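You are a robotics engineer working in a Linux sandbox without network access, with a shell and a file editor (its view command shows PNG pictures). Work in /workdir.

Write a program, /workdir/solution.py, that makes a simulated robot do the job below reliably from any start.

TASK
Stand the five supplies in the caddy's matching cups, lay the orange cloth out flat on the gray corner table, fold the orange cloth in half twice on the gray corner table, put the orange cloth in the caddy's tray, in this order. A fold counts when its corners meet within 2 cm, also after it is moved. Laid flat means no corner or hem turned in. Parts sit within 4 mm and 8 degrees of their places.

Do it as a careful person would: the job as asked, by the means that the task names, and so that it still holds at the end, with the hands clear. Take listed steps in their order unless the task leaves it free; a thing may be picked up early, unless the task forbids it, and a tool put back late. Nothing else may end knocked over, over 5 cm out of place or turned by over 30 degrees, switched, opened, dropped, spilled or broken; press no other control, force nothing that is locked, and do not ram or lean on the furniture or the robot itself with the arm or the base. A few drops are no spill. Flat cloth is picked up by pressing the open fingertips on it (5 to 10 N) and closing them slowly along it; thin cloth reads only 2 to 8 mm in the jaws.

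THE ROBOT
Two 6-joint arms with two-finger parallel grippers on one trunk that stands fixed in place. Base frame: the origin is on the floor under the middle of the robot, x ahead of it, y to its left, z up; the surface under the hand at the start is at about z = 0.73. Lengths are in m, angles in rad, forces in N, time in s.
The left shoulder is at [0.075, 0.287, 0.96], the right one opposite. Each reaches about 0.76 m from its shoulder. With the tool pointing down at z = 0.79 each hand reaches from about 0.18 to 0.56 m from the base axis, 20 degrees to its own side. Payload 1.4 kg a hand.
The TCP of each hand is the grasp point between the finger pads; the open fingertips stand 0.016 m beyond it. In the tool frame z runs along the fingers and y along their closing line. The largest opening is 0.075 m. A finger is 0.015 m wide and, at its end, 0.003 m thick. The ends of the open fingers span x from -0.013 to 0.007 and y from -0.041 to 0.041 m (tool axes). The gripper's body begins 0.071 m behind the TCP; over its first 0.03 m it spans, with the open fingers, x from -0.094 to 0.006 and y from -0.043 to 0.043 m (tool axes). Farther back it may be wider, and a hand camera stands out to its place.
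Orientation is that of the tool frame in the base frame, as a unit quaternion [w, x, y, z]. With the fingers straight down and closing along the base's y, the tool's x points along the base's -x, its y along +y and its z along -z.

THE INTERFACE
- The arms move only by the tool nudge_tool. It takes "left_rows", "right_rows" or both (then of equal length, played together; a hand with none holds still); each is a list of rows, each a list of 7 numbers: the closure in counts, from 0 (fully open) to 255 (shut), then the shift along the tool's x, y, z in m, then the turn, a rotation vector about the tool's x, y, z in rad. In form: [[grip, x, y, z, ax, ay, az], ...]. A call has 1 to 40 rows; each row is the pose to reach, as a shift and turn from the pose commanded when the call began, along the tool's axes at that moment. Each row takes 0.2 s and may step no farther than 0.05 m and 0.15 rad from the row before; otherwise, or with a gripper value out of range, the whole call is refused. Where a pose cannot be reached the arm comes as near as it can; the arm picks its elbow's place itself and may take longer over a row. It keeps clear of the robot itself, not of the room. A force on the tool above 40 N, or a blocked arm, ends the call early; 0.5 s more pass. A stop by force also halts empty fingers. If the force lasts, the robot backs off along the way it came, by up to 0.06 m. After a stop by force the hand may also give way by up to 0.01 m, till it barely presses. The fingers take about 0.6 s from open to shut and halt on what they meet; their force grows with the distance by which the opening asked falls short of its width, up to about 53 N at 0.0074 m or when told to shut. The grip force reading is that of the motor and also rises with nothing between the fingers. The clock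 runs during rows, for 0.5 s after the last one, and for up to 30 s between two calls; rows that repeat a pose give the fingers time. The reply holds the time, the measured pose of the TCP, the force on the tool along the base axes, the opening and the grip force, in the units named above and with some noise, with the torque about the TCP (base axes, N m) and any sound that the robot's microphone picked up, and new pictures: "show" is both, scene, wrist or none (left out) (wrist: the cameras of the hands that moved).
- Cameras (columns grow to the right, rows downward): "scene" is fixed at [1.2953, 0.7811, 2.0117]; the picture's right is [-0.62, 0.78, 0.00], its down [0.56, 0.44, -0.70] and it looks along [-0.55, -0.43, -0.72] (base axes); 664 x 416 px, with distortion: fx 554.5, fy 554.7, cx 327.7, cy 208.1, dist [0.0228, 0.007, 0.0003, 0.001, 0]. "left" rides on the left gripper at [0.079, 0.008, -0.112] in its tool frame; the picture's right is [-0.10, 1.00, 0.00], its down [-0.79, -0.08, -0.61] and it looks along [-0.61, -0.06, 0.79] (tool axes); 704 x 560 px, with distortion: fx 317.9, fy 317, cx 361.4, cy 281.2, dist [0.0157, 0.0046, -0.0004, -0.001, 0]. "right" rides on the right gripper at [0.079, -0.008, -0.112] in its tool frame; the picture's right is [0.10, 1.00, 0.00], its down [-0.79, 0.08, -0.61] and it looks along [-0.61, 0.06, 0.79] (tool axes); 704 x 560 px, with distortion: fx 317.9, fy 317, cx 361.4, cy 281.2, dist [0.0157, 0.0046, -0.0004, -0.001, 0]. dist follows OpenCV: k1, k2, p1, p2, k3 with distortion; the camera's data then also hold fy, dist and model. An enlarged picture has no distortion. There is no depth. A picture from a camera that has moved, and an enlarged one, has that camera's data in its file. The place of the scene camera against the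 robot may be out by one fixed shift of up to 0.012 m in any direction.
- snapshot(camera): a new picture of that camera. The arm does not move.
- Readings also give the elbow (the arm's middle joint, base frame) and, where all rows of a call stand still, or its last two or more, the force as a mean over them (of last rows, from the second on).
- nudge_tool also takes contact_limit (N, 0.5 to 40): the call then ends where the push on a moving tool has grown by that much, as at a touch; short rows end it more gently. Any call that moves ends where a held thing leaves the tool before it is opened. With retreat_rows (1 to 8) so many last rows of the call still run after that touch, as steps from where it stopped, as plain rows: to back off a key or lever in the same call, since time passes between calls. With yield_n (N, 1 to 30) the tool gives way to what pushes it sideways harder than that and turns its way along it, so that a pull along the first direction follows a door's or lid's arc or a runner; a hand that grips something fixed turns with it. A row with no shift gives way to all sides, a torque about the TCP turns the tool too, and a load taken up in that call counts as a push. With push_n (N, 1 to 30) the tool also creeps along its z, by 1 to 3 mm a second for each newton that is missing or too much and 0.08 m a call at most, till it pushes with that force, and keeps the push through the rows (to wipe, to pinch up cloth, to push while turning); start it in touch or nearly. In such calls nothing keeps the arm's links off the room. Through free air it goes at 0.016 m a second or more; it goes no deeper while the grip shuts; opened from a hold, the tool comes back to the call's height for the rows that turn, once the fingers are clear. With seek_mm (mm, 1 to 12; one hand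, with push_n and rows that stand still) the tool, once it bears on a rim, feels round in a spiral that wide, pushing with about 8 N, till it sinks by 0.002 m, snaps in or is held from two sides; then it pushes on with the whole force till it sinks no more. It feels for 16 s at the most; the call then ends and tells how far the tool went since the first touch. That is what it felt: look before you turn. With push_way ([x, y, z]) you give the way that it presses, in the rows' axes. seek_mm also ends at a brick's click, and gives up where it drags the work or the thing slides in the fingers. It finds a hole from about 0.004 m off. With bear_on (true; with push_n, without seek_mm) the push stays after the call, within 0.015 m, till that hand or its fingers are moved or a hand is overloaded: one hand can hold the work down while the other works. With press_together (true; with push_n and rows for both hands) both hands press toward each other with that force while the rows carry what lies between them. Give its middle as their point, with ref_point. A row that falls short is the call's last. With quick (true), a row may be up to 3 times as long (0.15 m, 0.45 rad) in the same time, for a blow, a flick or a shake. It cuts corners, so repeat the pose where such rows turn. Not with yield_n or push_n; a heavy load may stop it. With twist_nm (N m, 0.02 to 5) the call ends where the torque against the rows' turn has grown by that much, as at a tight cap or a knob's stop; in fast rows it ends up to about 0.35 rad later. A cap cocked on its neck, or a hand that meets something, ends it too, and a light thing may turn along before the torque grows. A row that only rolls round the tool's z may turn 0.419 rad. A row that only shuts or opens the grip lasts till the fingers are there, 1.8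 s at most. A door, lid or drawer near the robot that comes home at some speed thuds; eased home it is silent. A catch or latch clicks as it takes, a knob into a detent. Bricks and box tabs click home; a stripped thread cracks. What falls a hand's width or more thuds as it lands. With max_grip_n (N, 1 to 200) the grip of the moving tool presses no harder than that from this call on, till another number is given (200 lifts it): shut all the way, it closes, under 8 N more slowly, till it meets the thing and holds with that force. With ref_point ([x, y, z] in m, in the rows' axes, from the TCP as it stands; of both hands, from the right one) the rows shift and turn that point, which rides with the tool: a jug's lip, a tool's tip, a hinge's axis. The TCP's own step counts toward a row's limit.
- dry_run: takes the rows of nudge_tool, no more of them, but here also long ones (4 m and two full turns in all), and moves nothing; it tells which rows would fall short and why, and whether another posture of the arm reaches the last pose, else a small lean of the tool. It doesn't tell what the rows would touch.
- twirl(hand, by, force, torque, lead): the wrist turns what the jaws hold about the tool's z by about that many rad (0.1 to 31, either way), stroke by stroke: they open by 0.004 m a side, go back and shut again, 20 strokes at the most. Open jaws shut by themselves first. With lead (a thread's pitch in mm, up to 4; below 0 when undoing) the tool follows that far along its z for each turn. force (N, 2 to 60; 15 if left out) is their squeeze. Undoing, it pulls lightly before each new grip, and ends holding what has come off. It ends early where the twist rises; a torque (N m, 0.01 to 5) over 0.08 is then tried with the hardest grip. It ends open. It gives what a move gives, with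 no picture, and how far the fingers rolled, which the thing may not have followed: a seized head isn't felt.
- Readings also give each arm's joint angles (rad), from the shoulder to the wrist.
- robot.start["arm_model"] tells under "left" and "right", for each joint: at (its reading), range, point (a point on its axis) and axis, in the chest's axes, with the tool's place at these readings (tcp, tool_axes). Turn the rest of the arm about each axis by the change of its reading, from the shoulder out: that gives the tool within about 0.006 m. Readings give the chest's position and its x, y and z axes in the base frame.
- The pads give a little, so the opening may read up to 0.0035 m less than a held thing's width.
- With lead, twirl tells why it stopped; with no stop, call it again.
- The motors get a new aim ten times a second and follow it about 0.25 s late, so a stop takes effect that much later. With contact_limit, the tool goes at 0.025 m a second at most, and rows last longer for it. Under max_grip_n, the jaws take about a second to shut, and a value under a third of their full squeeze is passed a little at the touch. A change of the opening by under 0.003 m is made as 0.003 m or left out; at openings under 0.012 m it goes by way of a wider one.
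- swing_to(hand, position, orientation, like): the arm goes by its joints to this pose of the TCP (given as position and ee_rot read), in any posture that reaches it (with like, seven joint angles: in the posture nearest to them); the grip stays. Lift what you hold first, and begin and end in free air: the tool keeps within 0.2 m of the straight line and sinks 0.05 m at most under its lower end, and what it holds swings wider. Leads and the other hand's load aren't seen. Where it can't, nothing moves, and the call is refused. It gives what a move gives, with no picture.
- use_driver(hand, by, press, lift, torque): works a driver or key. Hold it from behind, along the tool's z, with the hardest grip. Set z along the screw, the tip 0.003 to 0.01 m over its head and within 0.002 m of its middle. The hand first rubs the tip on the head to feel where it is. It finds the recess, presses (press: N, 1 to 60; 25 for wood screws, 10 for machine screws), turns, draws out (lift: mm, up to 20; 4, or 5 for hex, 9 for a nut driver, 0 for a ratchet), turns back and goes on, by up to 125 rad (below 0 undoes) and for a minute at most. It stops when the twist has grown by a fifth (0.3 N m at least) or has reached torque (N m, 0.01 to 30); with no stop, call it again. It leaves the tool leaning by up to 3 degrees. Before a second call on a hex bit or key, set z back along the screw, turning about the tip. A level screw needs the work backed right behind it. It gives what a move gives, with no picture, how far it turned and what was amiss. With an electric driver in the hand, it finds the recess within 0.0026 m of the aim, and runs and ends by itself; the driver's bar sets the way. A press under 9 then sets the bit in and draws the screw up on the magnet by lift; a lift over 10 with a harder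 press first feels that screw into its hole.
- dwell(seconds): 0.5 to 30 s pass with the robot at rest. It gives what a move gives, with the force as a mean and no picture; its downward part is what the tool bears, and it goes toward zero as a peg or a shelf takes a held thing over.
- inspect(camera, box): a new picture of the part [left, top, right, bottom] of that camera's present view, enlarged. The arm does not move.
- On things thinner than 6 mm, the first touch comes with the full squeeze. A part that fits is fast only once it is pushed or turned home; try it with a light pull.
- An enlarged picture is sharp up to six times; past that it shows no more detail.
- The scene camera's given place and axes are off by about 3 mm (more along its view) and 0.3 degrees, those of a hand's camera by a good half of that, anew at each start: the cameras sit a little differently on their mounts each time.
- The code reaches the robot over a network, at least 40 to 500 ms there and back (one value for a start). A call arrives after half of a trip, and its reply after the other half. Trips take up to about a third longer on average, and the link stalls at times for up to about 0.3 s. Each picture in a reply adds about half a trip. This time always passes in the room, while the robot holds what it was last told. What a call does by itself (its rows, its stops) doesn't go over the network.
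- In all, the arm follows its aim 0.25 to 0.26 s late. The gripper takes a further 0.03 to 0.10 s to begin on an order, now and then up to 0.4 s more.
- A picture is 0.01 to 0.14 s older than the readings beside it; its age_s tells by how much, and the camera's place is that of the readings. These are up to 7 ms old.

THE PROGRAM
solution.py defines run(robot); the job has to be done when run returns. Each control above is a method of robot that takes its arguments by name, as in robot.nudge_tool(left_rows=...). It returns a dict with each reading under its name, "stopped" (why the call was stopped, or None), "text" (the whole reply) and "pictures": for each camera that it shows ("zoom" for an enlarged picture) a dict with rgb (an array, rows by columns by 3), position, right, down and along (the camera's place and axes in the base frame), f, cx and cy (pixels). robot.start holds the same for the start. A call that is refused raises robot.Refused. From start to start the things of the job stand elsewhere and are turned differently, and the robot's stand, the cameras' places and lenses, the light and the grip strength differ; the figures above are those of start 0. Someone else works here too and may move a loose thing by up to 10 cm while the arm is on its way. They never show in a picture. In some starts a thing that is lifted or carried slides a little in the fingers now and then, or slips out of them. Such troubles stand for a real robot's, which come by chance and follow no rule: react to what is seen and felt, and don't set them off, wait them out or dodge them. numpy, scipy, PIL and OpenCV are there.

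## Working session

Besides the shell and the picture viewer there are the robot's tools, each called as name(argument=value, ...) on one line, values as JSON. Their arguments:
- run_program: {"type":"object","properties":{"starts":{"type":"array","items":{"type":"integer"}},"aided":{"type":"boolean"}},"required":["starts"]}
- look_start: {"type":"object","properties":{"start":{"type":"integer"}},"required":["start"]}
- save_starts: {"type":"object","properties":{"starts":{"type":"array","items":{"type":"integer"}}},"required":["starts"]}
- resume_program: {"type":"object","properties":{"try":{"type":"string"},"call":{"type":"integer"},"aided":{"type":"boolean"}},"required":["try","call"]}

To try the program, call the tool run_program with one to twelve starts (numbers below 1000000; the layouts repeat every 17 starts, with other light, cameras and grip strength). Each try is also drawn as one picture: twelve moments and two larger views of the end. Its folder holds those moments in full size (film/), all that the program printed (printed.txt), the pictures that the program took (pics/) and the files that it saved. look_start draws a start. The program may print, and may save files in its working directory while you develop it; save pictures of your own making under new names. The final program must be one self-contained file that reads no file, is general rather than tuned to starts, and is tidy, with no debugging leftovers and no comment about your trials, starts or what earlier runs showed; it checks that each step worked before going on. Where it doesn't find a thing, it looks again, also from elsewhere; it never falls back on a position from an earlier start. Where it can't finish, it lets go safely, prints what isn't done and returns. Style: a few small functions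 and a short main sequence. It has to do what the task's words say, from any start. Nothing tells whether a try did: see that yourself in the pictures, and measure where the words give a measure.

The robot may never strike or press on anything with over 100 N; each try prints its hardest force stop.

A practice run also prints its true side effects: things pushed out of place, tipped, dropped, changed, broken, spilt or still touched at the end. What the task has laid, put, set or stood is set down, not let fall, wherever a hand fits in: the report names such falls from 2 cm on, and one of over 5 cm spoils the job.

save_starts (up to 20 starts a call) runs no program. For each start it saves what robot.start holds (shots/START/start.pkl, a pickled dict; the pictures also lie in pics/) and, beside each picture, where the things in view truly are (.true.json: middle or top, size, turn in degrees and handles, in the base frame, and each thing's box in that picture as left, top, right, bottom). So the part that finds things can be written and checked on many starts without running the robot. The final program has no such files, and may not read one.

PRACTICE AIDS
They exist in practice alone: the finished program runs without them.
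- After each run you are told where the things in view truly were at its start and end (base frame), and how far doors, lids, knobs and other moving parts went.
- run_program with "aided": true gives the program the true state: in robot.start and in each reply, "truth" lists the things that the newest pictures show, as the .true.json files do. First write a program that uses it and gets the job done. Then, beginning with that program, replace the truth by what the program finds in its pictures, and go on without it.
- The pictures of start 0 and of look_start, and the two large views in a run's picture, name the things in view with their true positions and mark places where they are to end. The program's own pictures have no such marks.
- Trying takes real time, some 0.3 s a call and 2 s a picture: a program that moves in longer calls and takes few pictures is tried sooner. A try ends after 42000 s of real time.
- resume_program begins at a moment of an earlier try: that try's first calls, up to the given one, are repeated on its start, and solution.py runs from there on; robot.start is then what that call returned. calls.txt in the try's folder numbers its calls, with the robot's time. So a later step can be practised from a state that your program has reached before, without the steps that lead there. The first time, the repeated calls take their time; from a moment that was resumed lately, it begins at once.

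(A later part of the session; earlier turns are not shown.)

```bash
cd /workdir; cat src/g_fold.py; cat dev/sub.py dev/c.sh dev/mk.sh dev/exp30.py
```

```text
# ---------------------------------------------------------------- folding the cloth and putting it away

AHEAD, ASIDE = way(0), way(np.pi / 2)
TRAY = np.array([0, -.035, 0])


def folding_place(rig):
    """Where the flat cloth lies for the first fold: well on the table and just clear of the caddy."""
    origin, axes = rig.caddy
    caddy_left = (origin + box((-PLATE[0], PLATE[0]), (-PLATE[1], PLATE[1]), [0]) @ axes.T)[:, 1].max()
    return np.array([.4, max(caddy_left + .195, .22), TABLE])


def move_together(jaws, stops, step):
    jaws[0].rig.move({jaw.arm: list(poses) for jaw, poses in zip(jaws, zip(*stops))}, step=step)


class FirstFold:
    """Both hands pinch up the ends of the middle line, let the halves hang, and trail them down toward the robot."""
    TILT, HANG = .3, .178
    TRAIL = (.166, .158), (.108, .125), (.063, .075), (.018, .028), (0, .01)  # the fingertips' distance from the end, and height

    def __init__(self, rig):
        self.rig, self.jaws = rig, [Jaw(rig, arm, 1, 3) for arm in (rig.right, rig.left)]
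        self.end = folding_place(rig) + [-.015, .005, 0]

    def __call__(self):
        bring(self.rig, folding_place(self.rig), -.15, .03)
        park(self.rig, self.rig.left)
        self.take()
        self.lay()
        self.let_go()

    def take(self):
        """One hand pinches after the other, so that the second finds the pleat that the first has raised."""
        rig, cloth, room = self.rig, self.rig.cloth, Room(self.rig, .05)
        hems, aside, grips, hovers = cloth.corners[[[0, 1], [3, 2]]], np.cross(UP, cloth.ahead), [], []
        for jaw, hem, out in zip(self.jaws, hems, (-aside, aside)):
            over = lambda point, height: stance(room, jaw.arm, point, heading_of(aside), self.TILT, height, (0, .15, .45, 1.2))
            spot, jaw.arm.opening = hem.mean(0) - .018 * out, .04
            grips.append(over(spot, 0)[1])
            hovers.append([over(spot - .08 * grips[-1][:, 2], height) for height in (.19, .07)])
        move_together(self.jaws, zip(*hovers), .04)
        hems[1] += np.outer([.012, -.012], cloth.ahead)  # the first pinch draws these corners in
        self.pleat(rig.right, hems[0], -aside, grips[0], .04, 8)
        self.pleat(rig.left, hems[1], aside, grips[1], .046, 6)
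        self.swings = [np.arcsin(-axes[2, 0]) for axes in grips]

    def pleat(self, arm, hem, out, axes, opening, force):
        """Pinches just inside the middle of the hem; a pleat that comes out lopsided is spread and pinched anew."""
        rig, along, lead = self.rig, unit(hem[1] - hem[0]), .0005
        for _ in range(3):
            middle = hem_middle(rig.look(arm), hem, out)
            pinch(rig, arm, middle + lead * along - .018 * out, axes, opening, force)
            ends = hem_ends(rig.look(arm), middle + np.outer([-.135, .135], along), out)
            lopsided = 0 if ends is None else np.diff(norm((ends - fingertip(arm.pose))[:, :2]))[0]
            if abs(lopsided) < .011:
                return
            rig.press([arm], force)
            rig.set_fingers([arm], opening, 8)
            rig.move({arm: [raised(arm.pose, .02), arm.leaned(tip_at(middle - .04 * axes[:, 2], axes, .07))]}, step=.02)
            lead += .003 * np.sign(lopsided)
        raise Failed('the cloth was not pinched at its middle')

    def lay(self):
        right, left = (fingertip(jaw.arm.pose) for jaw in self.jaws)
        middle, yaw, half = (right + left) / 2, heading_of(left - right) - np.pi / 2, norm((left - right)[:2]) / 2 - .0005
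        start = self.end + self.HANG * AHEAD

        def poses(point, height, heading, slope):
            return [jaw.pose(point + sign * half * way(heading + np.pi / 2), height, heading, slope, swing)
                    for jaw, sign, swing in zip(self.jaws, (-1, 1), self.swings)]

        lifting = [poses(middle, .09, yaw, 1.48)]
        lifting += [poses(middle + t * (start - middle), self.HANG, (1 - t) * yaw, 1.31 - .35 * t) for t in (0, .33, .67, 1, 1)]
        laying = [poses(self.end + left * AHEAD, height, 0, min(.7 + 2 * left, .96)) for left, height in self.TRAIL]
        move_together(self.jaws, lifting, .025)
        move_together(self.jaws, laying, .015)
        self.rig.settle({jaw.arm: pose for jaw, pose in zip(self.jaws, poses(self.end, .004, 0, .7))}, .004, 1)

    def let_go(self):
        rig, tips = self.rig, [jaw.tip for jaw in self.jaws]
        rig.play({jaw.arm: jaw.track(.024, 3) for jaw in self.jaws}, .024)
        rig.move({jaw.arm: [jaw.arm.leaned(jaw.at(tip - .025 * AHEAD, tip[2] - TABLE + .0075, jaw.arm.pose[1]))]
                  for jaw, tip in zip(self.jaws, tips)}, step=.005)
        rig.move({arm: [arm.leaned((arm.pose[0] + up * UP, turn(pitch * ASIDE) @ arm.pose[1])) for up, pitch in ((.02, 0), (.11, .3))]
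                  for arm in rig.arms}, step=.03)
        park(rig, *rig.arms)


class SecondFold:
    """The strip is laid lengthwise with its folded edge on the right. The right hand lifts its near end by that edge,
    the left one slips a finger under the end and clamps it by the hems, and both turn it over onto the far end."""
    PLACE, INSET, DEPTH, OVERHANG = np.array([.535, .29, TABLE]), .03, .033, .022
    SWING, PITCH, LANE, LEAD, BITE, LOW, TAUT = .38, 1.69, .3, .018, .01, .025, .005
    LANDING = np.array([.004, .005, 0])  # how much farther than it lies in the jaws the corner falls from the fingertip

    def __init__(self, rig):
        self.rig, self.jaws = rig, [Jaw(rig, rig.right, 1), Jaw(rig, rig.left, -1)]
        self.right, self.left = self.jaws

    def __call__(self):
        self.line_up()
        strip = self.rig.cloth
        self.yaw = heading_of(strip.ahead)
        nose = strip.corners[0] + self.INSET * strip.ahead
        scoop(self.right, nose, self.yaw + np.pi / 2, self.BITE, nose + .008 * strip.ahead + .11 * np.cross(UP, strip.ahead))
        self.clamp()
        self.turn_over()
        self.let_go()

    def line_up(self):
        """Turns the strip by pulling its left end toward the robot, then shifts it."""
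        strip = self.rig.cloth
        if strip.size[0] < strip.size[1]:
            swivel(self.rig, -.079 * way(strip.yaw + np.pi / 2), 1.5)
        bring(self.rig, self.PLACE, 0, (.02, .025))
        if not self.rig.cloth.folded(1) or self.rig.cloth.size[0] < self.rig.cloth.size[1]:
            raise Failed('the strip did not turn')
        park(self.rig, self.rig.left)

    def clamp(self):
        rig, right, left, ahead, aside = self.rig, self.right, self.left, way(self.yaw), way(self.yaw + np.pi / 2)
        lifted = right.pose(right.tip - .006 * aside, .05, 1.4, .6, roll=.15)
        right.move([lifted], .01)
        rig.settle({rig.right: lifted}, .003, 2)
        rig.left.opening, held = .065, right.tip
        left.move([left.pose(held - .06 * ahead + .1 * aside, .1, self.yaw, 1.22, .7),
                   left.pose(held - .065 * ahead + .06 * aside, .04, self.yaw, .84, .7)], .04)
        corner = corner_in(rig.look(rig.left), held - .045 * ahead + .11 * aside, aside - ahead)
        if corner is None:
            raise Failed('the near corner was not seen')
        self.yaw = heading_of(corner - held) - np.pi / 2 - np.arcsin(self.INSET / norm((corner - held)[:2]))
        ahead, aside = way(self.yaw), way(self.yaw + np.pi / 2)
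        gate = held - self.INSET * ahead + .029 * aside
        under = lambda point, swing, height=.009: left.pose(point, height, self.yaw, .7, swing)
        left.move([under(gate - .015 * ahead, .79, .022)], .015)
        rig.settle({rig.left: under(gate - .015 * ahead, .79)})
        left.move([under(gate + (self.DEPTH - .004) * ahead, .79)], .006)
        for overhang, swing in (.055, .5), (self.OVERHANG, self.SWING):
            seen = corner_in(rig.look(rig.left), corner, aside - ahead)
            corner = corner if seen is None else seen
            pose = under(corner + self.DEPTH * ahead - overhang * aside, swing)
            left.move([pose], .008)
        rig.settle({rig.left: pose}, .004, 1)
        self.flap = np.array([(left.tip - corner) @ ahead, (corner - left.tip) @ aside, 0])
        left.shut(.012)
        self.span = (right.tip - left.tip) @ turn(self.yaw * UP)

    def poses(self, point, height, pitch, roll, slope, yaw=0., floor=.022):
        """Both hands' poses with the left fingertip over the point and the end of the strip rolled over so far."""
        offset = self.span[0] * (np.cos(roll) * way(yaw) - np.sin(roll) * UP) + self.LEAD * roll / np.pi * way(yaw)
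        offset -= np.sqrt((norm(self.span) + self.TAUT) ** 2 - offset @ offset) * way(yaw + np.pi / 2)
        return (self.right.pose(point + offset, max(height + offset[2], floor), 1.4, slope, roll=roll),
                self.left.pose(point, height, yaw, pitch, self.SWING))

    def aim(self):
        """Where the left fingertip belongs, by the far corner as it now lies."""
        seen = corner_in(self.rig.look(self.rig.left), self.far, AHEAD + ASIDE)
        self.far = self.far if seen is None else seen
        return self.far - self.flap - self.LANDING

    def turn_over(self):
        """Draws the strip toward the robot, which straightens it and brings its far end in reach, then folds it over."""
        lane = lambda x: np.array([x, self.LANE, TABLE])
        drawn = self.poses(lane(.237), .092, 1.43, 1.05, .44)
        move_together(self.jaws, [self.poses(self.left.tip - .02 * AHEAD, .06, .96, .44, .58, self.yaw),
                                  self.poses(lane(.3), .08, 1.22, .79, .49), drawn, drawn,
                                  self.poses(lane(.298), .103, 1.57, 1.66, .44)], .02)
        self.far = lane(.467) + self.flap[1] * ASIDE
        end = self.aim()
        move_together(self.jaws, [self.poses(end - .07 * AHEAD, .085, self.PITCH, 2.36, .56),
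                                  self.poses(end - .03 * AHEAD, .05, self.PITCH, 2.88, .73)], .015)
        down = self.poses(self.aim(), self.LOW, self.PITCH, np.pi, .84, floor=.035)
        move_together(self.jaws, [down], .01)
        self.rig.settle({jaw.arm: pose for jaw, pose in zip(self.jaws, down)}, .004, 2)

    def let_go(self):
        """The right hand slips out first; the left one then sets its corner on the far one and lets it fall forward."""
        rig, right, left = self.rig, self.rig.right, self.rig.left
        Jaw(rig, right, -1).open(.022, 3)
        rig.move({right: [(right.pose[0] - .04 * right.pose[1][:, 2], right.pose[1])]}, step=.007)
        rig.move({right: [right.leaned(raised(right.pose, .1))]}, step=.04)
        for _ in range(3):
            off = level(self.aim() - self.left.tip, 0)
            if norm(off) < .003:
                break
            self.left.move([(left.pose[0] + off, left.pose[1])], .01)
        self.left.open(.06, 6, .008)
        self.left.move([raised(left.pose, .03), left.leaned(raised(left.pose, .1))], .02)
        park(rig, *rig.arms)


class Stowing:
    """The right hand clamps the packet by its right edge and trails it low over the tray's left wall."""
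    PLACE, YAW, DEPTH, HEIGHT = np.array([.37, .285, TABLE]), -.42, .005, .05

    def __init__(self, rig):
        self.rig, self.jaw = rig, Jaw(rig, rig.right, -1)

    def __call__(self):
        bring(self.rig, self.PLACE, self.YAW, .03)
        park(self.rig, self.rig.left)
        packet = self.rig.cloth
        heading, aside = heading_of(packet.ahead) + np.pi / 2, np.cross(UP, packet.ahead)
        across = packet.points[abs((packet.points - packet.middle) @ packet.ahead) < .02] @ aside
        half = packet.middle @ aside - across.min()
        scoop(self.jaw, packet.middle - .009 * packet.ahead - half * aside, heading, self.DEPTH, packet.middle + .035 * aside)
        park(self.rig, self.rig.left)
        self.carry(heading, half)
        self.let_go()

    def carry(self, heading, half):
        jaw, (origin, axes), start = self.jaw, self.rig.caddy, self.jaw.tip
        self.back = -axes[:, 0]
        end, final = origin + axes @ (TRAY + [half - self.DEPTH - .005, -.014, 0]), heading_of(self.back)
        at = lambda back, height, slope: jaw.pose(end + back * self.back, height, final, slope)
        halfway = jaw.pose((start + end + .19 * self.back) / 2, self.HEIGHT, (heading + final) / 2, .75)
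        paths = ([jaw.pose(start, self.HEIGHT, heading, .65)], [halfway, at(.19, self.HEIGHT, .85)], [at(.09, self.HEIGHT, .9)],
                 [at(.03, .035, 1), at(0, .014, 1.05)])
        for path, step in zip(paths, (.012, .02, .015, .012)):
            jaw.move(path, step)
            self.rig.settle({jaw.arm: path[-1]}, .005, 1)

    def let_go(self):
        jaw, tip, axes = self.jaw, self.jaw.tip, self.jaw.arm.pose[1]
        out = lambda back, up: jaw.at(tip - back * self.back, tip[2] - TABLE + up, axes)
        jaw.open(.04, 4)
        jaw.move([out(.025, .006), out(.045, .018)], .006)
        jaw.move([out(.05, .04), jaw.arm.leaned(out(.05, .15))], .02)


def lay_flat(rig):
    """Draws the cloth wholly onto the table."""
    see_cloth(rig, (.5, .33))
    slide(rig, folding_place(rig), -.15)
    if not rig.cloth.folded(0):
        raise Failed('the cloth does not lie flat')


def fold(rig, how, times):
    """Makes one fold, and tries again as long as the cloth has kept its shape."""
    for _ in range(3):
        try:
            how(rig)()
        except Failed:
            set_free(rig)
        if see_cloth(rig, rig.cloth.middle).folded(times):
            return
        if not rig.cloth.folded(times - 1):
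            break
    raise Failed('the fold did not come out right')


def fold_once(rig):
    fold(rig, FirstFold, 1)


def fold_again(rig):
    fold(rig, SecondFold, 2)


def put_in_tray(rig):
    swivel(rig, -.068 * way(rig.cloth.yaw + .2), Stowing.YAW + np.pi / 2)
    for _ in range(3):
        view_caddy(rig)
        try:
            Stowing(rig)()
        except Failed:
            set_free(rig)
        packet, (origin, axes) = Outline(view_caddy(rig), TABLE + FLOOR + .01), rig.caddy
        off = abs((packet.middle - origin) @ axes - TRAY)[:2].max() if packet.found else np.inf
        if off < .04:
            return
        park(rig, rig.right)
        if off < .2 or not see_cloth(rig, rig.cloth.middle).folded(2):
            break
    raise Failed('the cloth does not lie in the tray')
def sub(f,a,b,n=1):
    f=f if '/' in f else __import__('glob').glob(f'/workdir/src/{f}_*.py')[0]
    s=open(f).read(); assert s.count(a)>=1,(f,a); open(f,'w').write(s.replace(a,b) if n==0 else s.replace(a,b,n))
def cut(f,a,b,new):
    f=f if '/' in f else __import__('glob').glob(f'/workdir/src/{f}_*.py')[0]
    s=open(f).read(); i=s.index(a); j=s.index(b,i) if b else len(s); open(f,'w').write(s[:i]+new+s[j:])
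# usage: sh dev/c.sh STATE_RUN|- FILES...
cd /workdir; sh dev/mk.sh; S=$1; shift; cat dev/prog.py dev/dbg.py dev/sup.py dev/log2.py > solution.py; [ $S != - ] && python dev/state.py $S >> solution.py; for f in "$@"; do cat dev/$f.py >> solution.py; done; python dev/lint.py solution.py
#!/bin/bash
cd /workdir; cat src/[a-z]_*.py > dev/prog.py
DBG['cap']=1500
_v=START//17
Stowing.DEPTH=(.003,.006)[_v%2]; SecondFold.BITE=(.005,.005,.01,.01)[_v%4]; SecondFold.TAUT=.006
```

```bash
cd /workdir; cat dev/dbg.py dev/sup.py dev/log2.py
```

```text
# ---- dev helpers
import os,pickle,time
np.set_printoptions(suppress=True,precision=3,linewidth=200)
START=int(os.getcwd().split('start')[-1]) if 'start' in os.getcwd() else 0
DBG=dict(n=0)
def tr(r,name): return next((t for t in r.get('truth',[]) if t['name']==name),None)
def zoom(rig,c,rad,name):
    robot=rig.robot
    if 's' not in DBG: DBG['s']=robot.start['pictures']['scene'] if 'scene' in robot.start.get('pictures',{}) else robot.snapshot(camera='scene')['pictures']['scene']
    p=DBG['s']; d=np.array(c)-p['position']; z=d@p['along']; u=np.array([p['f']*(d@p['right'])/z+p['cx'],p['f']*(d@p['down'])/z+p['cy']]); w=rad*p['f']/z
    H,W=p['rgb'].shape[:2]; u=np.clip(u,[w*1.3,w*.82],[W-1-w*1.3,H-1-w*.82])
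    r=robot.inspect(camera='scene',box=[int(b) for b in(u[0]-w*1.3,u[1]-w*.82,u[0]+w*1.3,u[1]+w*.82)])
    DBG['n']+=1; cv2.imwrite('z%02d_%s.jpg'%(DBG['n'],name),r['pictures']['zoom']['rgb'][...,::-1]); return r
def keep(view,name):
    DBG['n']+=1; cv2.imwrite('z%02d_%s.jpg'%(DBG['n'],name),view.rgb[...,::-1])
def gaps(r):
    t=tr(r,'orange cloth')
    if not t: return None
    C=np.array(t['own_corners']); return [int(1e3*norm(C[i]-C[j])) for i,j in((0,1),(2,3),(1,2),(0,3),(0,2),(1,3))]
_call=Rig.play
def _logged(self,tracks,opening=None,**k):
    r=_call(self,tracks,opening,**k); k.update({a.side+'_rows':t for a,t in tracks.items()}); DBG['c']=DBG.get('c',0)+1; DBG['r']=r
    opts={a:(len(b) if a.endswith('rows') else np.round(b,2).tolist() if isinstance(b,list) else b) for a,b in k.items()}
    extra={a:b for a,b in r.items() if not a.startswith(('left','right','chest','stopped in')) and a not in('t','text','truth','pictures','stopped')}
    with open('trace.txt','a') as f:
        print(DBG['c'],r['t'],opts,*[f"| {a.side[0]} {a.pose[0]} q{a.q.round(2)} w{a.width} F{r[a.side+'_wrist_force']}" for a in self.arms if a.side+'_rows' in k],[l for l in r['text'].split('\n') if not l.startswith(('left_','right_','chest','t:','truth')) and 'png' not in l and 'joints allow' not in l and l] or '',file=f)
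    #with open('texts.txt','a') as f: print(DBG['c'],[l for l in r['text'].split('\n') if not l.startswith(('left_','right_','chest','t:','truth'))],'\n',file=f)
    if r['t']>DBG.get('cap',400): raise TimeUp()
    return r
class TimeUp(Exception): pass
Rig.play=_logged
def dump(view,tag,**k):
    d={a:b for a,b in view.__dict__.items() if a not in('maps','free','whole','rgb','arm')}
    with open('views.pkl','ab') as f: pickle.dump(dict(tag=tag,t=DBG['r']['t'],view=d|dict(arm=view.arm.__dict__),jpg=cv2.imencode('.jpg',view.rgb,[cv2.IMWRITE_JPEG_QUALITY,95])[1],whole=cv2.imencode('.png',view.whole)[1],truth=DBG['r'].get('truth'),**k),f)
NAMES=dict(white='alcohol bottle',purple='glue stick',yellow='grease jar',red='needle tube',blue='oil bottle')
mm=lambda v:np.round(np.array(v)*1e3).astype(int).tolist()
m1=lambda v:np.round(np.array(v)*1e3,1).tolist()
def log(*a):
    with open('log.txt','a') as f: print('%.0f'%DBG['r']['t'],*[str(x).replace(', ',',') for x in a],file=f)
def wrap(name,show,owner=None):
    f=getattr(owner,name) if owner else globals()[name]
    def g(*a,**k):
        r=f(*a,**k); log(name,show(r,*a,**k)); return r
    setattr(owner,name,g) if owner else globals().__setitem__(name,g)
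_look=Rig.look
def _l(self,arm):
    v=_look(self,arm); DBG['v']=v; DBG.setdefault('T',{}).update({t['name']:t for t in DBG['r'].get('truth') or []})
    dump(v,'look',state=self.state.copy(),cov=self.cov.copy(),done=[s.done for s in self.supplies],arms=[dict(a.__dict__) for a in self.arms]); return v
Rig.look=_l
_allows=Rig.allows
def _a(self,paths):
    rows={arm.side+'_rows':arm.rows(arm.readings_for(poses)) for arm,poses in paths.items()}
    try: t=self.robot.dry_run(**rows)['text']
    except self.robot.Refused as e: t='fall short refused '+str(e)
    if 'fall short' in t:
        with open('dry.txt','a') as f: print(DBG['r']['t'],[(a.side,len(p),p[-1][0]) for a,p in paths.items()],t[:130].replace('\n',' '),file=f)
    return 'fall short' not in t
Rig.allows=_a

def _reg(r,rig,s,held0,**k):
    held,c=r; place=in_room(twisted(rig.right.pose,c),held); t=DBG['T'].get(s.name); k=DBG['T'].get('green caddy'); o=''
    if t and k:
        C=(level(k['centre'],TABLE),turn(np.radians(k['yaw'])*UP)); o=f"err{mm(place[:3]-s.in_cup(rig.caddy)[:3]-(t['centre']-s.in_cup(C)[:3]))} tilt {np.degrees(np.arccos(place[5])):.0f}/{t['tilt']}"
    return f"{s.colour} held{mm(held[:3])} {np.degrees(np.arctan2(-held[3],-held[5])):.0f} corr{mm(c[:3])} off{mm(place[:3]-s.half*place[3:]-s.in_cup(rig.caddy)[:3]+s.half*UP)} m{DBG['m']} {o}"
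_fit=Supply.fit
def _f(self,*a): r=_fit(self,*a); DBG['m']=r[1].round(1).tolist(); return r
Supply.fit=_f
_steer=Landing.steer
def _s(self,*shifts): _steer(self,*shifts); DBG.setdefault('st',[]).append(('W' if len(shifts[0])==2 else '')+','.join(map(str,mm(self.off)))+'/%.0f'%self.arm.push)
Landing.steer=_s
wrap('aim',lambda r,l,h:(len(DBG.get('st',[])),DBG.pop('st',[0])[-1:]),Landing); wrap('enter',lambda r,l:(bool(r),' '.join(DBG.pop('st',[]))),Landing); wrap('rest',lambda r,l:' '.join(DBG.pop('st',[])),Landing)
wrap('regard',_reg); wrap('take',lambda r,rig,s,g,o:(s.colour,r is not None and mm(r[:3]),rig.right.width)); wrap('put',lambda r,rig,s,h,g,*a:(s.colour,g,bool(s.done)))
wrap('survey',lambda r,rig,*a:[(s.colour,s.place is not None and int(s.place[5]>.9)) for s in rig.supplies if not s.done]); wrap('check_cups',lambda r,rig:[bool(s.done) for s in rig.supplies])
def begin(robot):
    rig=Rig(robot); rig.set_fingers(rig.arms,0); park(rig,*rig.arms)
    for arm in rig.arms: calibrate(rig,arm); park(rig,arm)
    return rig
def run_supplies(robot):
    rig=begin(robot)
    try: stand_supplies(rig)
    except Failed as e: print(e)
    park(rig,rig.right)
import sys
def corners(rig,name,c,rad=.15):
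    t=tr(zoom(rig,c,rad,name),'orange cloth'); DBG['C']=np.array(t['own_corners']) if t else DBG.get('C',np.zeros((4,3))); DBG['top']=t and mm(t['top_z']-TABLE); return DBG['C']
def truth():
    t=tr(DBG['r'],'orange cloth'); return np.array(t['own_corners']) if t else None
def spread(C): return '=%d/%d'%tuple(1e3*max(norm((a-b)[:n]) for a in C for b in C) for n in(3,2))
def show(rig,name,c,rad=.125):
    C=corners(rig,name,c,rad); m=level(C.mean(0),TABLE); log(name,spread(C),[mm(C[i]-m) for i in(3,0,1,2)],'top',DBG['top']); return C
def around(owner,name,before=None,after=None):
    f=getattr(owner,name) if owner else globals()[name]
    def g(*a,**k):
        before and before(*a,**k)
        try: r=f(*a,**k)
        except Failed as e:
            if DBG.get('e') is not e: log('FAILED in',name,e)
            DBG['e']=e; raise
        after and after(r,*a,**k); return r
    g.__name__=name; setattr(owner,name,g) if owner else globals().__setitem__(name,g)
def _seen(c,rig,p):
    C=truth(); o=''
    if C is not None: o=spread(C) if c.size.max()<.22 else [mm((C[i]-C[j])[:2]) for i,j in((1,2),(0,3))] if c.size.min()<.22 else ''
    log('see',mm(c.size),'a%.0f'%(c.area*1e3),mm(c.middle[:2]),'%.0f'%np.degrees(c.yaw),[n for n in(0,1,2) if c.folded(n)],o)
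around(None,'see_cloth',after=_seen)
_mv=Rig.move
def _m(s,paths,*a,**k):
    st=_mv(s,paths,*a,**k)
    if st and (st!='fell short' or sys._getframe(1).f_code.co_name!='slide'): log('MOVE',''.join(a.side[0] for a in paths),st[:80])
    return st
Rig.move=_m
_jp=Jaw.pose
def _p(s,point,height,heading,slope,swing=0.,roll=0.):
    r=_jp(s,point,height,heading,slope,swing,roll); want=turn(heading*UP)@turn([0,slope,0])@turn(s.side*swing*UP)@[[0,0,1],[-s.side,0,0],[0,-s.side,0]]@turn(roll*UP); d=norm(turn_of(want.T@r[1]))
    if d>.02: DBG.setdefault('alt',[]).append(s.arm.side[0]+'%.0f'%np.degrees(d))
    return r
Jaw.pose=_p
alt=lambda:' '.join(DBG.pop('alt',[]))
W=lambda rig:m1([a.width for a in (rig.right,rig.left)])
def near_pair(C,p): return C[np.argsort(norm(C-p))[:2]]
around(None,'slide'); around(None,'pinch'); around(FirstFold,'take',after=lambda r,s:log(' took',W(s.rig),mm(s.swings)))
around(FirstFold,'lay',after=lambda r,s:log(' laid',W(s.rig),alt()))
def _s0(jaw,nose,heading,*a): DBG['scoop']=nose,turn((heading-np.pi/2)*UP); DBG['C0']=corners(jaw.rig,'scoop0',nose+[0,.06,0],.15)
def _s1(r,jaw,nose,heading,*a):
    R=DBG['scoop'][1]; C=corners(jaw.rig,'scoop',nose+[0,.03,0],.1); log(' scoop',W(jaw.rig)[0],'tip',mm((jaw.tip-level(nose,TABLE))@R),'moved',[mm((c-b)@R)[:2] for c,b in zip(C,DBG['C0'])],alt())
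around(None,'scoop',_s0,_s1)
def _shut0(s,rise):
    if s.arm.side=='left':
        s.rig.look(s.arm); s.rig.look(s.rig.right); C=corners(s.rig,'traced',s.tip,.1); log(' traced tip',mm(s.tip-[0,0,TABLE]),round(s.arm.push),'A',[mm(a-s.tip) for a in near_pair(C,s.tip)])
    else: s.rig.look(s.arm); s.rig.look(s.rig.left)
around(Jaw,'shut',_shut0)
def _clamp(r,s):
    s.rig.look(s.rig.left); C=corners(s.rig,'clamped',s.left.tip,.1); log(' clamped',W(s.rig),'yaw %.0f'%np.degrees(s.yaw),'flap',mm(s.flap[:2]),'span',mm(s.span),'A',[mm((a-s.left.tip)@turn(s.yaw*UP)) for a in near_pair(C,s.left.tip)],alt())
around(SecondFold,'clamp',after=_clamp); around(SecondFold,'line_up')
_ci=corner_in
def corner_in(view,near,outward):
    r=_ci(view,near,outward); C=truth()
    if C is not None:
        P=near_pair(C,near if r is None else r); t=P[np.argmax(P@outward)]; DBG.setdefault('ci',[]).append(None if r is None else mm((r-t)[:2]))
    return r
def _aim(r,s):
    C=truth(); C=DBG['C'] if C is None else C; tip=s.left.tip; o=np.argsort(C[:,2])
    log('  aim far',mm(s.far[:2]),'go',mm((r-tip)[:2]),'h',mm(tip[2]-TABLE),'T',[mm(t-tip) for t in C[o[2:]]],'ci',DBG.pop('ci',''),W(s.rig),alt())
around(SecondFold,'aim',after=_aim)
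def _down(s): s.rig.look(s.rig.right); corners(s.rig,'down',s.far-[.05,.05,0],.11)
around(SecondFold,'let_go',_down,lambda r,s:show(s.rig,'fold2',s.far-[.07,.07,0])); around(SecondFold,'turn_over')
def _open0(s,opening,rows,*a):
    if s.arm.side=='left':
        C=corners(s.rig,'opening',s.tip,.1); o=np.argsort(C[:,2]); DBG['tip']=s.tip; log('  opening h',mm(s.tip[2]-TABLE),'B',[mm((b-s.tip)[:2]) for b in C[o[:2]]],'T',[mm(t-s.tip) for t in C[o[2:]]])
def _open1(r,s,opening,rows,*a):
    s.rig.look(s.arm)
    if s.arm.side=='left': C=corners(s.rig,'opened',s.tip,.1); log('  opened',[mm(C[i]-level(DBG['tip'],TABLE)) for i in(3,0,1,2)])
around(Jaw,'open',_open0,_open1)
def _carry(r,s,*a): s.rig.look(s.rig.right); show(s.rig,'in',s.jaw.tip); log('  ',W(s.rig)[0],alt())
around(Stowing,'carry',after=_carry)
around(None,'swivel',after=lambda r,rig,p,y:y<1.4 and show(rig,'turned',rig.cloth.middle) is None)
def _tray(r,s):
    o,a=s.rig.caddy; C=show(s.rig,'tray',o+a@TRAY); log(' K',mm((C.mean(0)-o)@a-TRAY))
around(Stowing,'let_go',after=_tray)
for _n in 'lay_flat','fold_once','fold_again','put_in_tray': around(None,_n,after=lambda r,rig,n=_n:log('OK',n))
around(None,'set_free',lambda rig:log('SET FREE',W(rig)))
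def skip_supplies(rig):
    for s in rig.supplies: s.done=True
def resumed(robot):
    import base64
    d=pickle.loads(base64.b64decode(STATE)); r=robot.start; DBG['r']=r; robot.start=dict(r,arm_model=d['arm_model']); robot.start.pop('pictures',None)
    rig=Rig(robot); rig.state[:]=d['state']; rig.cov=d['cov']; skip_supplies(rig)
    for a in rig.arms: a.opening=a.width
    return rig
_run=run
def run(robot):
    try: _run(robot)
    except TimeUp: print('time up')

_he=hem_ends
def hem_ends(view,ends,out):
    r=_he(view,ends,out)
    if r is None: log('  no hem ends',view.arm.side)
    elif view.arm.width<.01: log('  pinched',view.arm.side[0],mm(norm((r-fingertip(view.pose))[:,:2])),m1((fingertip(view.pose)-DBG['mid'])@unit(r[1]-r[0])))
    return r
around(None,'hem_middle',after=lambda r,*a:DBG.update(mid=r))
def _laid(s):
    s.rig.look(s.rig.left); C=corners(s.rig,'laid',s.end+[.07,0,0],.2); log(' held',[mm((C[i]-C[j])[:2]) for i,j in((1,2),(0,3))])
around(FirstFold,'let_go',_laid)
around(None,'gap_before',after=lambda r,*a:log('  gap',mm(r)))
```

```bash
cd /workdir/runs; for s in 242 350 261 331 407; do echo "== $s"; awk '/ see /{f=1} f' 039_start$s/log.txt | cut -c1-230; done
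```

```text
== 242
467 see [471,312] a95 [658,332] -3 [] 
493 see [250,330] a60 [378,270] -20 [] 
493 FAILED in lay_flat the cloth does not lie flat
493 SET FREE [52.5,0.0]
494 MOVE lr fell short
495 MOVE lr fell short
== 350
541 see [312,309] a91 [472,358] 6 [0] 
566 see [311,310] a90 [409,217] -10 [0] 
566 OK lay_flat
595   pinched r [135,102] 1.2
602 MOVE r fell short
622   no hem ends right
624   no hem ends left
624 FAILED in hem_middle the cloth has moved
624 SET FREE [2.0,40.0]
645 see [309,312] a85 [393,181] -16 [0] 
670 see [310,311] a87 [406,219] -7 [0] 
697   pinched r [131,117] 1.6
703 MOVE r fell short
722   no hem ends right
723   no hem ends left
723 FAILED in hem_middle the cloth has moved
723 SET FREE [2.0,40.0]
743 see [309,313] a84 [388,184] -15 [0] 
768 see [309,314] a86 [402,217] -7 [0] 
792   pinched r [131,114] 2.1
799 MOVE r fell short
820   no hem ends right
822   no hem ends left
822 FAILED in hem_middle the cloth has moved
822 SET FREE [2.2,40.0]
847 see [306,304] a80 [380,182] -17 [] 
847 FAILED in fold_once the fold did not come out right
847 SET FREE [27.2,0.0]
== 261
494 see [313,310] a90 [575,319] -11 [0] 
520 see [313,307] a89 [424,266] -11 [0] 
520 OK lay_flat
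542   pinched r [129,134] 1.8
560   pinched l [134,130] 2.3
560  took [2.2,2.1] [370,300]
570  laid [2.2,2.1] r4 r8 r12 r12 r4
572  held [[0,4],[4,5]]
592 see [155,309] a44 [453,276] -0 [1] [[0,4],[5,5]]
592 OK fold_once
621 see [305,162] a46 [377,178] -9 [1] [[-4,1],[-4,6]]
645 see [308,163] a46 [547,294] -10 [1] [[-4,1],[-4,6]]
672   gap 31
687 MOVE l fell short
687  scoop 2.2 tip [0,-11,11] moved [[-1,-54],[-6,7],[-7,8],[0,-52]] 
710  traced tip [424,304,12] -1 A [[-17,28,15],[-28,30,6]]
716  clamped [2.2,2.6] yaw 2 flap [34,20] span [-7,-84,25] A [[-5,27,19],[-11,35,18]] l17 l11
722   aim far [472,323] go [133,-1] h 103 T [[10,28,15],[5,36,20]] ci [[2,-1],[-3,0],[2,-3],[-3,-2],[0,-3],[-2,-2],[1,-4],[-1,-1],[0,1],[1,2],[1,0],[-1,-2]] [2.2,2.6] 
727   aim far [472,326] go [29,3] h 50 T [[13,25,13],[10,32,19]] ci [[-2,1]] [2.2,2.6] 
740   aim far [472,325] go [3,-9] h 25 T [[13,25,14],[9,32,21]] ci [[-2,0]] [21.9,2.6] 
742   aim far [472,324] go [4,-8] h 25 T [[12,27,14],[10,34,21]] ci [[-2,-1]] [21.9,2.6] 
744   aim far [472,324] go [2,0] h 24 T [[13,27,14],[11,34,21]] ci [[-2,-1]] [21.9,2.6] 
744   opening h 24 B [[38,27],[43,27]] T [[13,27,14],[11,34,21]]
747   opened [[36,31,3],[32,42,3],[38,27,1],[43,27,2]]
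754 fold2 =18/18 [[-1,-1,3],[-5,10,3],[1,-5,1],[6,-5,2]] top 27
758 see [153,174] a24 [403,243] 6 [2] =18/18
758 OK fold_again
782 see [166,156] a24 [361,300] -11 [2] =20/20
782 turned =20/20 [[0,-2,3],[-13,-2,3],[6,-1,1],[7,4,2]] top 27
814 see [166,155] a24 [364,291] -29 [2] =21/21
836   gap 20
849  scoop 2.6 tip [-4,-8,14] moved [[9,-39],[10,-34],[10,-34],[9,-34]] r4
868 in =29/29 [[-1,1,6],[-19,-4,5],[10,-1,5],[9,4,7]] top 35
868    2.7 
876 tray =29/29 [[-1,1,6],[-18,-3,5],[10,-1,5],[10,5,7]] top 31
876  K [-56,-75,6]
884 OK put_in_tray
== 331
1094 see [314,312] a87 [522,304] -7 [0] 
1120 see [313,309] a91 [414,214] -11 [0] 
1120 OK lay_flat
1145   pinched r [130,134] 1.1
1164   pinched l [139,135] 2.0
1164  took [1.9,1.9] [300,300]
1174  laid [1.9,2.1] r4 r4 l4
1175  held [[-2,6],[-3,7]]
1197 see [158,316] a45 [457,228] 0 [1] [[-1,5],[-4,6]]
1197 OK fold_once
1229 see [311,165] a47 [382,130] -7 [1] [[-5,-1],[-7,0]]
1256 see [311,165] a47 [537,291] -3 [1] [[-5,-1],[-6,0]]
1285   gap 28
1302  scoop 2.2 tip [1,-5,19] moved [[3,-41],[-2,5],[-2,6],[3,-41]] 
1326  traced tip [411,301,10] -1 A [[-11,31,14],[-18,35,10]]
1333  clamped [2.2,2.6] yaw 6 flap [32,22] span [-6,-95,25] A [[1,27,20],[-7,34,16]] l6
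1340   aim far [467,322] go [132,-5] h 103 T [[18,29,17],[9,36,21]] ci [[-3,-4],[-6,1],[-3,-2],[-5,1],[-7,-5],[-3,-4],[-9,-4],[-2,0],[-5,-1],None,[-8,-6],None] [2.2,2.4] 
1345   aim far [468,335] go [30,14] h 49 T [[21,26,16],[13,33,22]] ci [[-6,-1]] [2.4,2.4] 
1360   aim far [468,334] go [6,-16] h 24 T [[22,27,16],[16,33,23]] ci [[-7,-2]] [22.1,2.4] 
1363   aim far [468,333] go [3,-4] h 27 T [[22,27,17],[15,34,23]] ci [[-7,-3]] [22.1,2.4] 
1365   aim far [468,333] go [1,-1] h 26 T [[22,27,17],[15,34,23]] ci [[-7,-3]] [22.1,2.4] 
1365   opening h 26 B [[39,27],[44,29]] T [[22,27,17],[15,34,23]]
1370   opened [[38,37,3],[36,45,3],[39,27,1],[44,29,2]]
1377 fold2 =18/18 [[-1,2,3],[-3,10,3],[0,-8,1],[5,-6,2]] top 26
1382 see [153,172] a24 [402,251] 9 [2] =18/18
1382 OK fold_again
1409 see [172,157] a25 [365,305] -11 [2] =20/20
1409 turned =20/20 [[-3,0,2],[-12,0,2],[8,-3,1],[8,2,2]] top 27
1444 see [169,158] a25 [366,287] -28 [2] =20/20
1468   gap 25
1483  scoop 3.4 tip [-3,-6,16] moved [[7,-39],[7,-39],[7,-39],[6,-38]] 
== 407
572 see [314,311] a91 [538,404] 13 [0] 
601 see [312,310] a90 [410,215] -11 [0] 
601 OK lay_flat
632   no hem ends right
652   pinched l [139,136] 6.8
652  took [1.9,2.2] [300,300]
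664  laid [1.9,2.2] r4 r4 l4
665  held [[1,5],[2,6]]
689 see [157,314] a45 [465,223] -3 [1] [[0,5],[1,6]]
689 OK fold_once
723 see [310,163] a46 [390,117] -5 [1] [[-5,1],[-6,2]]
751 see [309,164] a47 [539,290] -3 [1] [[-5,1],[-6,2]]
784   gap 21
801  scoop 2.5 tip [0,-9,13] moved [[1,-41],[-4,4],[-4,5],[1,-42]] 
816 MOVE l stopped in row 8 (left hand): the force on the tool passed its limit at 40 N (th
828  traced tip [412,295,10] 1 A [[-17,23,18],[-25,29,9]]
836  clamped [2.5,2.5] yaw 11 flap [37,18] span [-15,-94,23] A [[-10,23,17],[-16,30,13]] l6 l6
844   aim far [467,318] go [128,-1] h 102 T [[14,29,23],[2,33,28]] ci [[-5,4],[-6,3],[-8,4],None,[-7,3],[-5,4],[-9,5],[-4,6],[-6,-9],[-8,-12],[-4,-5],None] [2.5,2.5] 
849   aim far [454,332] go [13,17] h 51 T [[18,25,23],[6,28,30]] ci [[-8,-1]] [2.5,2.5] 
864   aim far [454,329] go [9,-21] h 25 T [[19,25,24],[14,28,29]] ci [[-8,-4]] [22.0,2.5] 
867   aim far [455,328] go [4,-5] h 26 T [[20,26,24],[14,29,30]] ci [[-7,-5]] [22.0,2.5] 
870   aim far [455,328] go [0,-1] h 27 T [[19,25,24],[14,28,29]] ci [[-7,-5]] [22.0,2.5] 
870   opening h 27 B [[44,27],[49,27]] T [[19,25,24],[14,28,29]]
874   opened [[52,32,4],[48,40,4],[44,27,1],[49,27,2]]
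882 fold2 =13/13 [[4,1,4],[0,8,4],[-4,-5,1],[1,-5,2]] top 28
888 see [155,173] a23 [399,246] 9 [2] =13/13
888 OK fold_again
915 see [167,161] a24 [367,286] -12 [2] =16/16
915 turned =16/16 [[0,4,4],[-10,1,4],[4,-5,1],[6,-1,2]] top 28
951   gap 30
967  scoop 3.4 tip [-3,-6,15] moved [[7,-30],[8,-31],[7,-30],[7,-31]] 
989 in =19/19 [[-2,2,8],[-12,-3,7],[7,-2,5],[7,2,6]] top 42
989    3.4 
999 tray =19/19 [[-2,2,7],[-12,-3,7],[7,-2,5],[7,2,6]] top 30
999  K [-75,-64,6]
1009 OK put_in_tray
```

```bash
cd /workdir/runs; for s in 370 388 306; do echo "== $s"; awk '/ see /{f=1} f' 039_start$s/log.txt | cut -c1-200|grep -v "aim far"; done; ls 039_start242 | head -30; cat ../dev/hv.py; ls 039_start350
```

```text
== 370
497 see [315,314] a91 [544,254] -8 [0] 
521 see [314,307] a90 [412,219] -10 [0] 
521 OK lay_flat
548   pinched r [134,136] 0.7
563   pinched l [137,135] 1.1
563  took [2.0,2.2] [300,300]
574  laid [2.0,2.2] r4 r4
576  held [[-1,7],[2,7]]
597 see [156,312] a43 [458,229] -1 [1] [[-1,7],[1,7]]
597 OK fold_once
629 see [307,167] a47 [384,129] -6 [1] [[-5,-1],[-7,2]]
655 see [313,165] a47 [541,292] -4 [1] [[-6,-1],[-7,1]]
684   gap 30
698  scoop 2.5 tip [0,-14,10] moved [[-2,-45],[-7,2],[-8,3],[-3,-46]] 
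722  traced tip [408,293,9] -2 A [[-20,21,18],[-27,27,11]]
728  clamped [2.5,2.5] yaw 11 flap [32,20] span [-8,-98,25] A [[-8,16,14],[-11,25,13]] 
758   opening h 25 B [[30,22],[34,23]] T [[6,15,12],[4,24,16]]
761   opened [[31,19,4],[27,30,4],[29,22,1],[34,23,2]]
768 MOVE lr fell short
768 fold2 =11/11 [[1,-5,4],[-3,7,4],[-1,-2,1],[4,-1,2]] top 33
773 see [152,182] a24 [411,219] 9 [2] =11/11
773 OK fold_again
798 see [171,160] a24 [370,266] -11 [2] =13/13
798 turned =13/13 [[4,-1,4],[-9,-1,4],[2,-1,1],[2,4,3]] top 32
828 see [166,157] a24 [368,286] -31 [2] =13/13
852   gap 28
866  scoop 3.1 tip [-2,-11,12] moved [[11,-41],[11,-40],[11,-41],[11,-40]] r6
888 in =14/14 [[5,1,8],[-8,-5,7],[2,0,5],[1,3,7]] top 44
888    3.1 r6
897 tray =14/14 [[5,2,8],[-8,-5,7],[2,0,5],[1,4,7]] top 30
897  K [-59,-69,7]
905 OK put_in_tray
== 388
439 see [318,304] a88 [533,270] 0 [0] 
464 see [315,308] a90 [422,214] -10 [0] 
464 OK lay_flat
488   pinched r [130,134] 1.4
510   pinched l [135,136] 1.7
510  took [2.0,2.3] [300,300]
521  laid [2.0,2.0] r4 r4 l4 l4
522  held [[-2,6],[2,7]]
544 see [161,314] a45 [462,225] -2 [1] [[-1,6],[2,7]]
544 OK fold_once
577 see [311,167] a47 [387,123] -4 [1] [[-6,-1],[-7,2]]
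605 see [313,169] a48 [546,289] -3 [1] [[-6,-1],[-7,2]]
636   gap 28
652  scoop 2.3 tip [-3,-9,13] moved [[0,-36],[-6,4],[-7,5],[0,-36]] 
677  traced tip [412,299,8] -2 A [[-14,34,15],[-19,42,9]]
685  clamped [2.3,2.3] yaw 9 flap [32,21] span [-8,-102,25] A [[-5,28,16],[-9,38,13]] l6
716   opening h 25 B [[40,40],[45,42]] T [[16,31,20],[10,36,26]]
721   opened [[47,37,4],[43,46,4],[40,40,1],[45,42,2]]
728 fold2 =9/9 [[3,-4,4],[-1,5,4],[-4,-1,1],[1,1,2]] top 29
733 see [151,176] a23 [405,239] 5 [2] =9/9
733 OK fold_again
759 see [171,158] a24 [364,286] -11 [2] =11/11
759 turned =11/11 [[4,1,4],[-7,0,4],[1,-4,1],[1,1,2]] top 29
792   gap 27
807  scoop 3.1 tip [-3,-7,17] moved [[9,-26],[9,-26],[8,-26],[9,-26]] 
829 in =9/9 [[4,-1,8],[-5,1,8],[1,-2,5],[0,2,6]] top 40
829    3.1 r6 r11
839 tray =11/11 [[5,0,8],[-7,0,8],[2,-1,5],[1,2,6]] top 34
839  K [-90,-75,7]
848 OK put_in_tray
== 306
574 see [318,307] a90 [557,394] -6 [0] 
602 see [311,307] a89 [414,217] -8 [0] 
602 OK lay_flat
630   pinched r [134,134] 2.3
649   pinched l [134,132] 2.1
649  took [2.1,2.3] [300,300]
660  laid [2.1,2.3] r4 r4
661  held [[0,7],[2,6]]
683 see [155,312] a44 [459,226] -2 [1] [[1,7],[2,6]]
683 OK fold_once
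712 see [307,167] a47 [383,120] -6 [1] [[-6,1],[-7,4]]
737 see [307,165] a47 [545,293] -3 [1] [[-5,0],[-7,3]]
768   gap 16
782  scoop 2.5 tip [-2,-9,14] moved [[0,-25],[-3,2],[-2,2],[0,-25]] 
804  traced tip [414,307,8] -1 A [[-21,20,16],[-32,24,7]]
810  clamped [2.5,2.5] yaw 9 flap [32,24] span [-10,-103,24] A [[-13,20,17],[-18,29,13]] l6
840   opening h 24 B [[33,25],[38,26]] T [[13,20,18],[10,25,28]]
843   opened [[37,22,4],[36,30,4],[33,25,1],[38,26,2]]
851 fold2 =8/8 [[1,-4,4],[0,4,4],[-3,-1,1],[2,0,2]] top 30
856 see [152,176] a23 [405,237] 8 [2] =8/8
856 OK fold_again
880 see [165,159] a24 [364,275] -13 [2] =9/9
880 turned =9/9 [[4,-1,4],[-6,1,4],[1,-3,1],[2,2,2]] top 30
914   gap 30
928  scoop 9.3 tip [-2,-12,10] moved [[7,-37],[6,-37],[6,-37],[6,-37]] 
949 in =10/10 [[5,-2,8],[-6,0,7],[1,0,5],[1,2,6]] top 39
949    8.0 
957 tray =10/10 [[4,-2,8],[-6,-1,7],[1,1,5],[1,2,6]] top 30
957  K [-63,-68,7]
966 OK put_in_tray
calls.txt
dry.txt
film
film.png
log.txt
pics
printed.txt
solution.py
trace.txt
views.pkl
"""hv.py cols scale run side t0 t1 [more triples]: hand views with true corners"""
import sys; sys.path.insert(0,'/workdir/dev')
import pickle,numpy as np,cv2,importlib.util as I
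import prog as M
def views(run):
    f=open(f'/workdir/runs/{run}/views.pkl','rb')
    while 1:
        try: e=pickle.load(f)
        except EOFError: return
        v=M.View.__new__(M.View); v.__dict__.update(e['view']); a=M.Arm.__new__(M.Arm); a.__dict__.update(e['view']['arm']); v.arm=a
        v.rgb=cv2.imdecode(e['jpg'],1); v.whole=cv2.imdecode(e['whole'],0); v.maps={}; v.free=v.without([]).free
        t=next((t for t in e['truth'] or [] if t['name']=='orange cloth'),None); v.C=np.array(t['own_corners']) if t else None; v.t=e['t']; v.e=e; yield v
def sheet(ims,cols,scale,out='/workdir/dev/s1.png'):
    ims=[cv2.resize(i,None,fx=scale,fy=scale,interpolation=cv2.INTER_AREA) for i in ims]; ims+=[ims[0]*0]*(-len(ims)%cols)
    cv2.imwrite(out,np.vstack([np.hstack(ims[i:i+cols]) for i in range(0,len(ims),cols)]))
def drawn(v,label):
    im=v.rgb[...,::-1].copy()
    if v.C is not None:
        for p in v.project(v.C): cv2.circle(im,tuple(int(np.clip(x,-9999,9999)) for x in p),3,(255,0,0),1)
    cv2.putText(im,label,(5,25),0,.8,(0,255,255),2); return im
if __name__=='__main__':
    cols,scale=int(sys.argv[1]),float(sys.argv[2]); ims=[]
    for spec in sys.argv[3:]:
        run,side,a,b=spec.split(':'); ims+=[drawn(v,f'{run[-6:]} {v.arm.side} {v.t:.0f}') for v in views(run) if v.arm.side[0] in side and float(a)<=v.t<=float(b)]
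    sheet(ims,cols,scale)
calls.txt
dry.txt
film
film.png
log.txt
pics
printed.txt
solution.py
trace.txt
views.pkl
```

```bash
cd /workdir; python dev/hv.py 3 .7 039_start242:left:440:500; awk '$2>590 && $2<626' runs/039_start350/trace.txt | cut -c1-260
```

```text
249 590.2 {'max_grip_n': 25, 'right_rows': 1} | r [0.387 0.089 0.753] q[ 0.87  1.01  1.24  0.58  1.4  -0.48] w0.0023 F[-2.6, -1.8, 9.2] 
250 592.6 {'right_rows': 4} | r [0.387 0.09  0.755] q[ 0.88  1.    1.24  0.58  1.41 -0.48] w0.0023 F[0.6, 0.6, 0.7] 
251 594.0 {'max_grip_n': 200, 'right_rows': 2} | r [0.387 0.089 0.755] q[ 0.87  1.    1.24  0.58  1.4  -0.48] w0.0022 F[-2.0, -2.3, 2.2] 
252 595.1 {'show': 'wrist', 'right_rows': 1} | r [0.387 0.089 0.754] q[ 0.87  1.    1.24  0.58  1.4  -0.48] w0.0022 F[-1.9, -1.8, 2.3] 
253 597.2 {'right_rows': 4} | r [0.388 0.089 0.753] q[ 0.88  1.01  1.24  0.58  1.41 -0.48] w0.0022 F[-0.5, 1.7, 9.6] 
254 600.0 {'right_rows': 8} | r [0.391 0.089 0.753] q[ 0.87  1.01  1.24  0.57  1.41 -0.48] w0.0396 F[3.7, 3.1, 9.3] 
255 601.8 {'right_rows': 4} | r [0.363 0.041 0.777] q[ 0.85  0.89  1.36  0.72  1.41 -0.51] w0.0398 F[3.7, 3.5, -0.9] 
256 602.9 {'show': 'wrist', 'right_rows': 1} | r [0.363 0.04  0.776] q[ 0.85  0.89  1.36  0.72  1.41 -0.51] w0.0398 F[2.7, 2.8, -1.0] 
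257 604.7 {'right_rows': 3} | r [0.368 0.068 0.774] q[ 0.88  0.86  1.44  0.54  1.42 -0.48] w0.0398 F[0.2, -0.2, 1.2] 
258 605.9 {'right_rows': 1} | r [0.362 0.071 0.765] q[ 0.89  0.88  1.44  0.52  1.42 -0.46] w0.0398 F[-3.6, -4.7, 0.9] 
259 607.1 {'right_rows': 1} | r [0.361 0.069 0.759] q[ 0.89  0.89  1.44  0.51  1.42 -0.46] w0.0398 F[-0.1, -1.6, 0.7] 
260 608.3 {'right_rows': 1} | r [0.361 0.069 0.759] q[ 0.89  0.89  1.44  0.51  1.42 -0.46] w0.0398 F[-0.6, -2.8, 0.0] 
261 609.5 {'right_rows': 1} | r [0.361 0.069 0.755] q[ 0.89  0.9   1.44  0.51  1.42 -0.46] w0.0398 F[-1.7, -2.4, 0.6] 
262 610.6 {'right_rows': 1} | r [0.363 0.071 0.755] q[ 0.89  0.9   1.44  0.5   1.42 -0.46] w0.0398 F[-1.0, -2.1, 0.7] 
263 612.1 {'right_rows': 3} | r [0.363 0.072 0.754] q[ 0.89  0.91  1.44  0.5   1.42 -0.46] w0.0398 F[-1.8, -2.2, 4.5] 
264 613.9 {'right_rows': 4} | r [0.362 0.071 0.752] q[ 0.9   0.91  1.44  0.5   1.42 -0.46] w0.0398 F[0.1, 0.0, 13.0] 
265 617.5 {'max_grip_n': 25, 'right_rows': 1} | r [0.363 0.073 0.752] q[ 0.9   0.91  1.43  0.49  1.42 -0.46] w0.0022 F[-1.4, -1.9, 12.1] 
266 619.6 {'right_rows': 4} | r [0.364 0.074 0.753] q[ 0.89  0.91  1.43  0.49  1.42 -0.47] w0.0022 F[-5.6, -5.4, 3.5] 
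267 621.0 {'max_grip_n': 200, 'right_rows': 2} | r [0.365 0.074 0.753] q[ 0.9   0.91  1.43  0.49  1.42 -0.46] w0.002 F[-3.3, -2.8, 3.2] 
268 622.1 {'show': 'wrist', 'right_rows': 1} | r [0.365 0.074 0.753] q[ 0.9   0.91  1.43  0.49  1.42 -0.46] w0.002 F[-3.7, -3.5, 4.0] 
269 623.6 {'show': 'wrist', 'left_rows': 1} | l [0.422 0.331 0.817] q[-0.06  0.53  1.83  0.76  1.84  1.32] w0.04 F[0.5, 0.0, 1.1] 
270 625.5 {'contact_limit': 12, 'right_rows': 2} | r [0.364 0.073 0.755] q[ 0.9   0.91  1.43  0.5   1.42 -0.47] w0.002 F[-1.1, -1.3, -0.1] 
```

```bash
cd /workdir; python dev/hv.py 3 .7 039_start242:left:440:500 039_start350:lr:570:626
```

```text
(no output)
```

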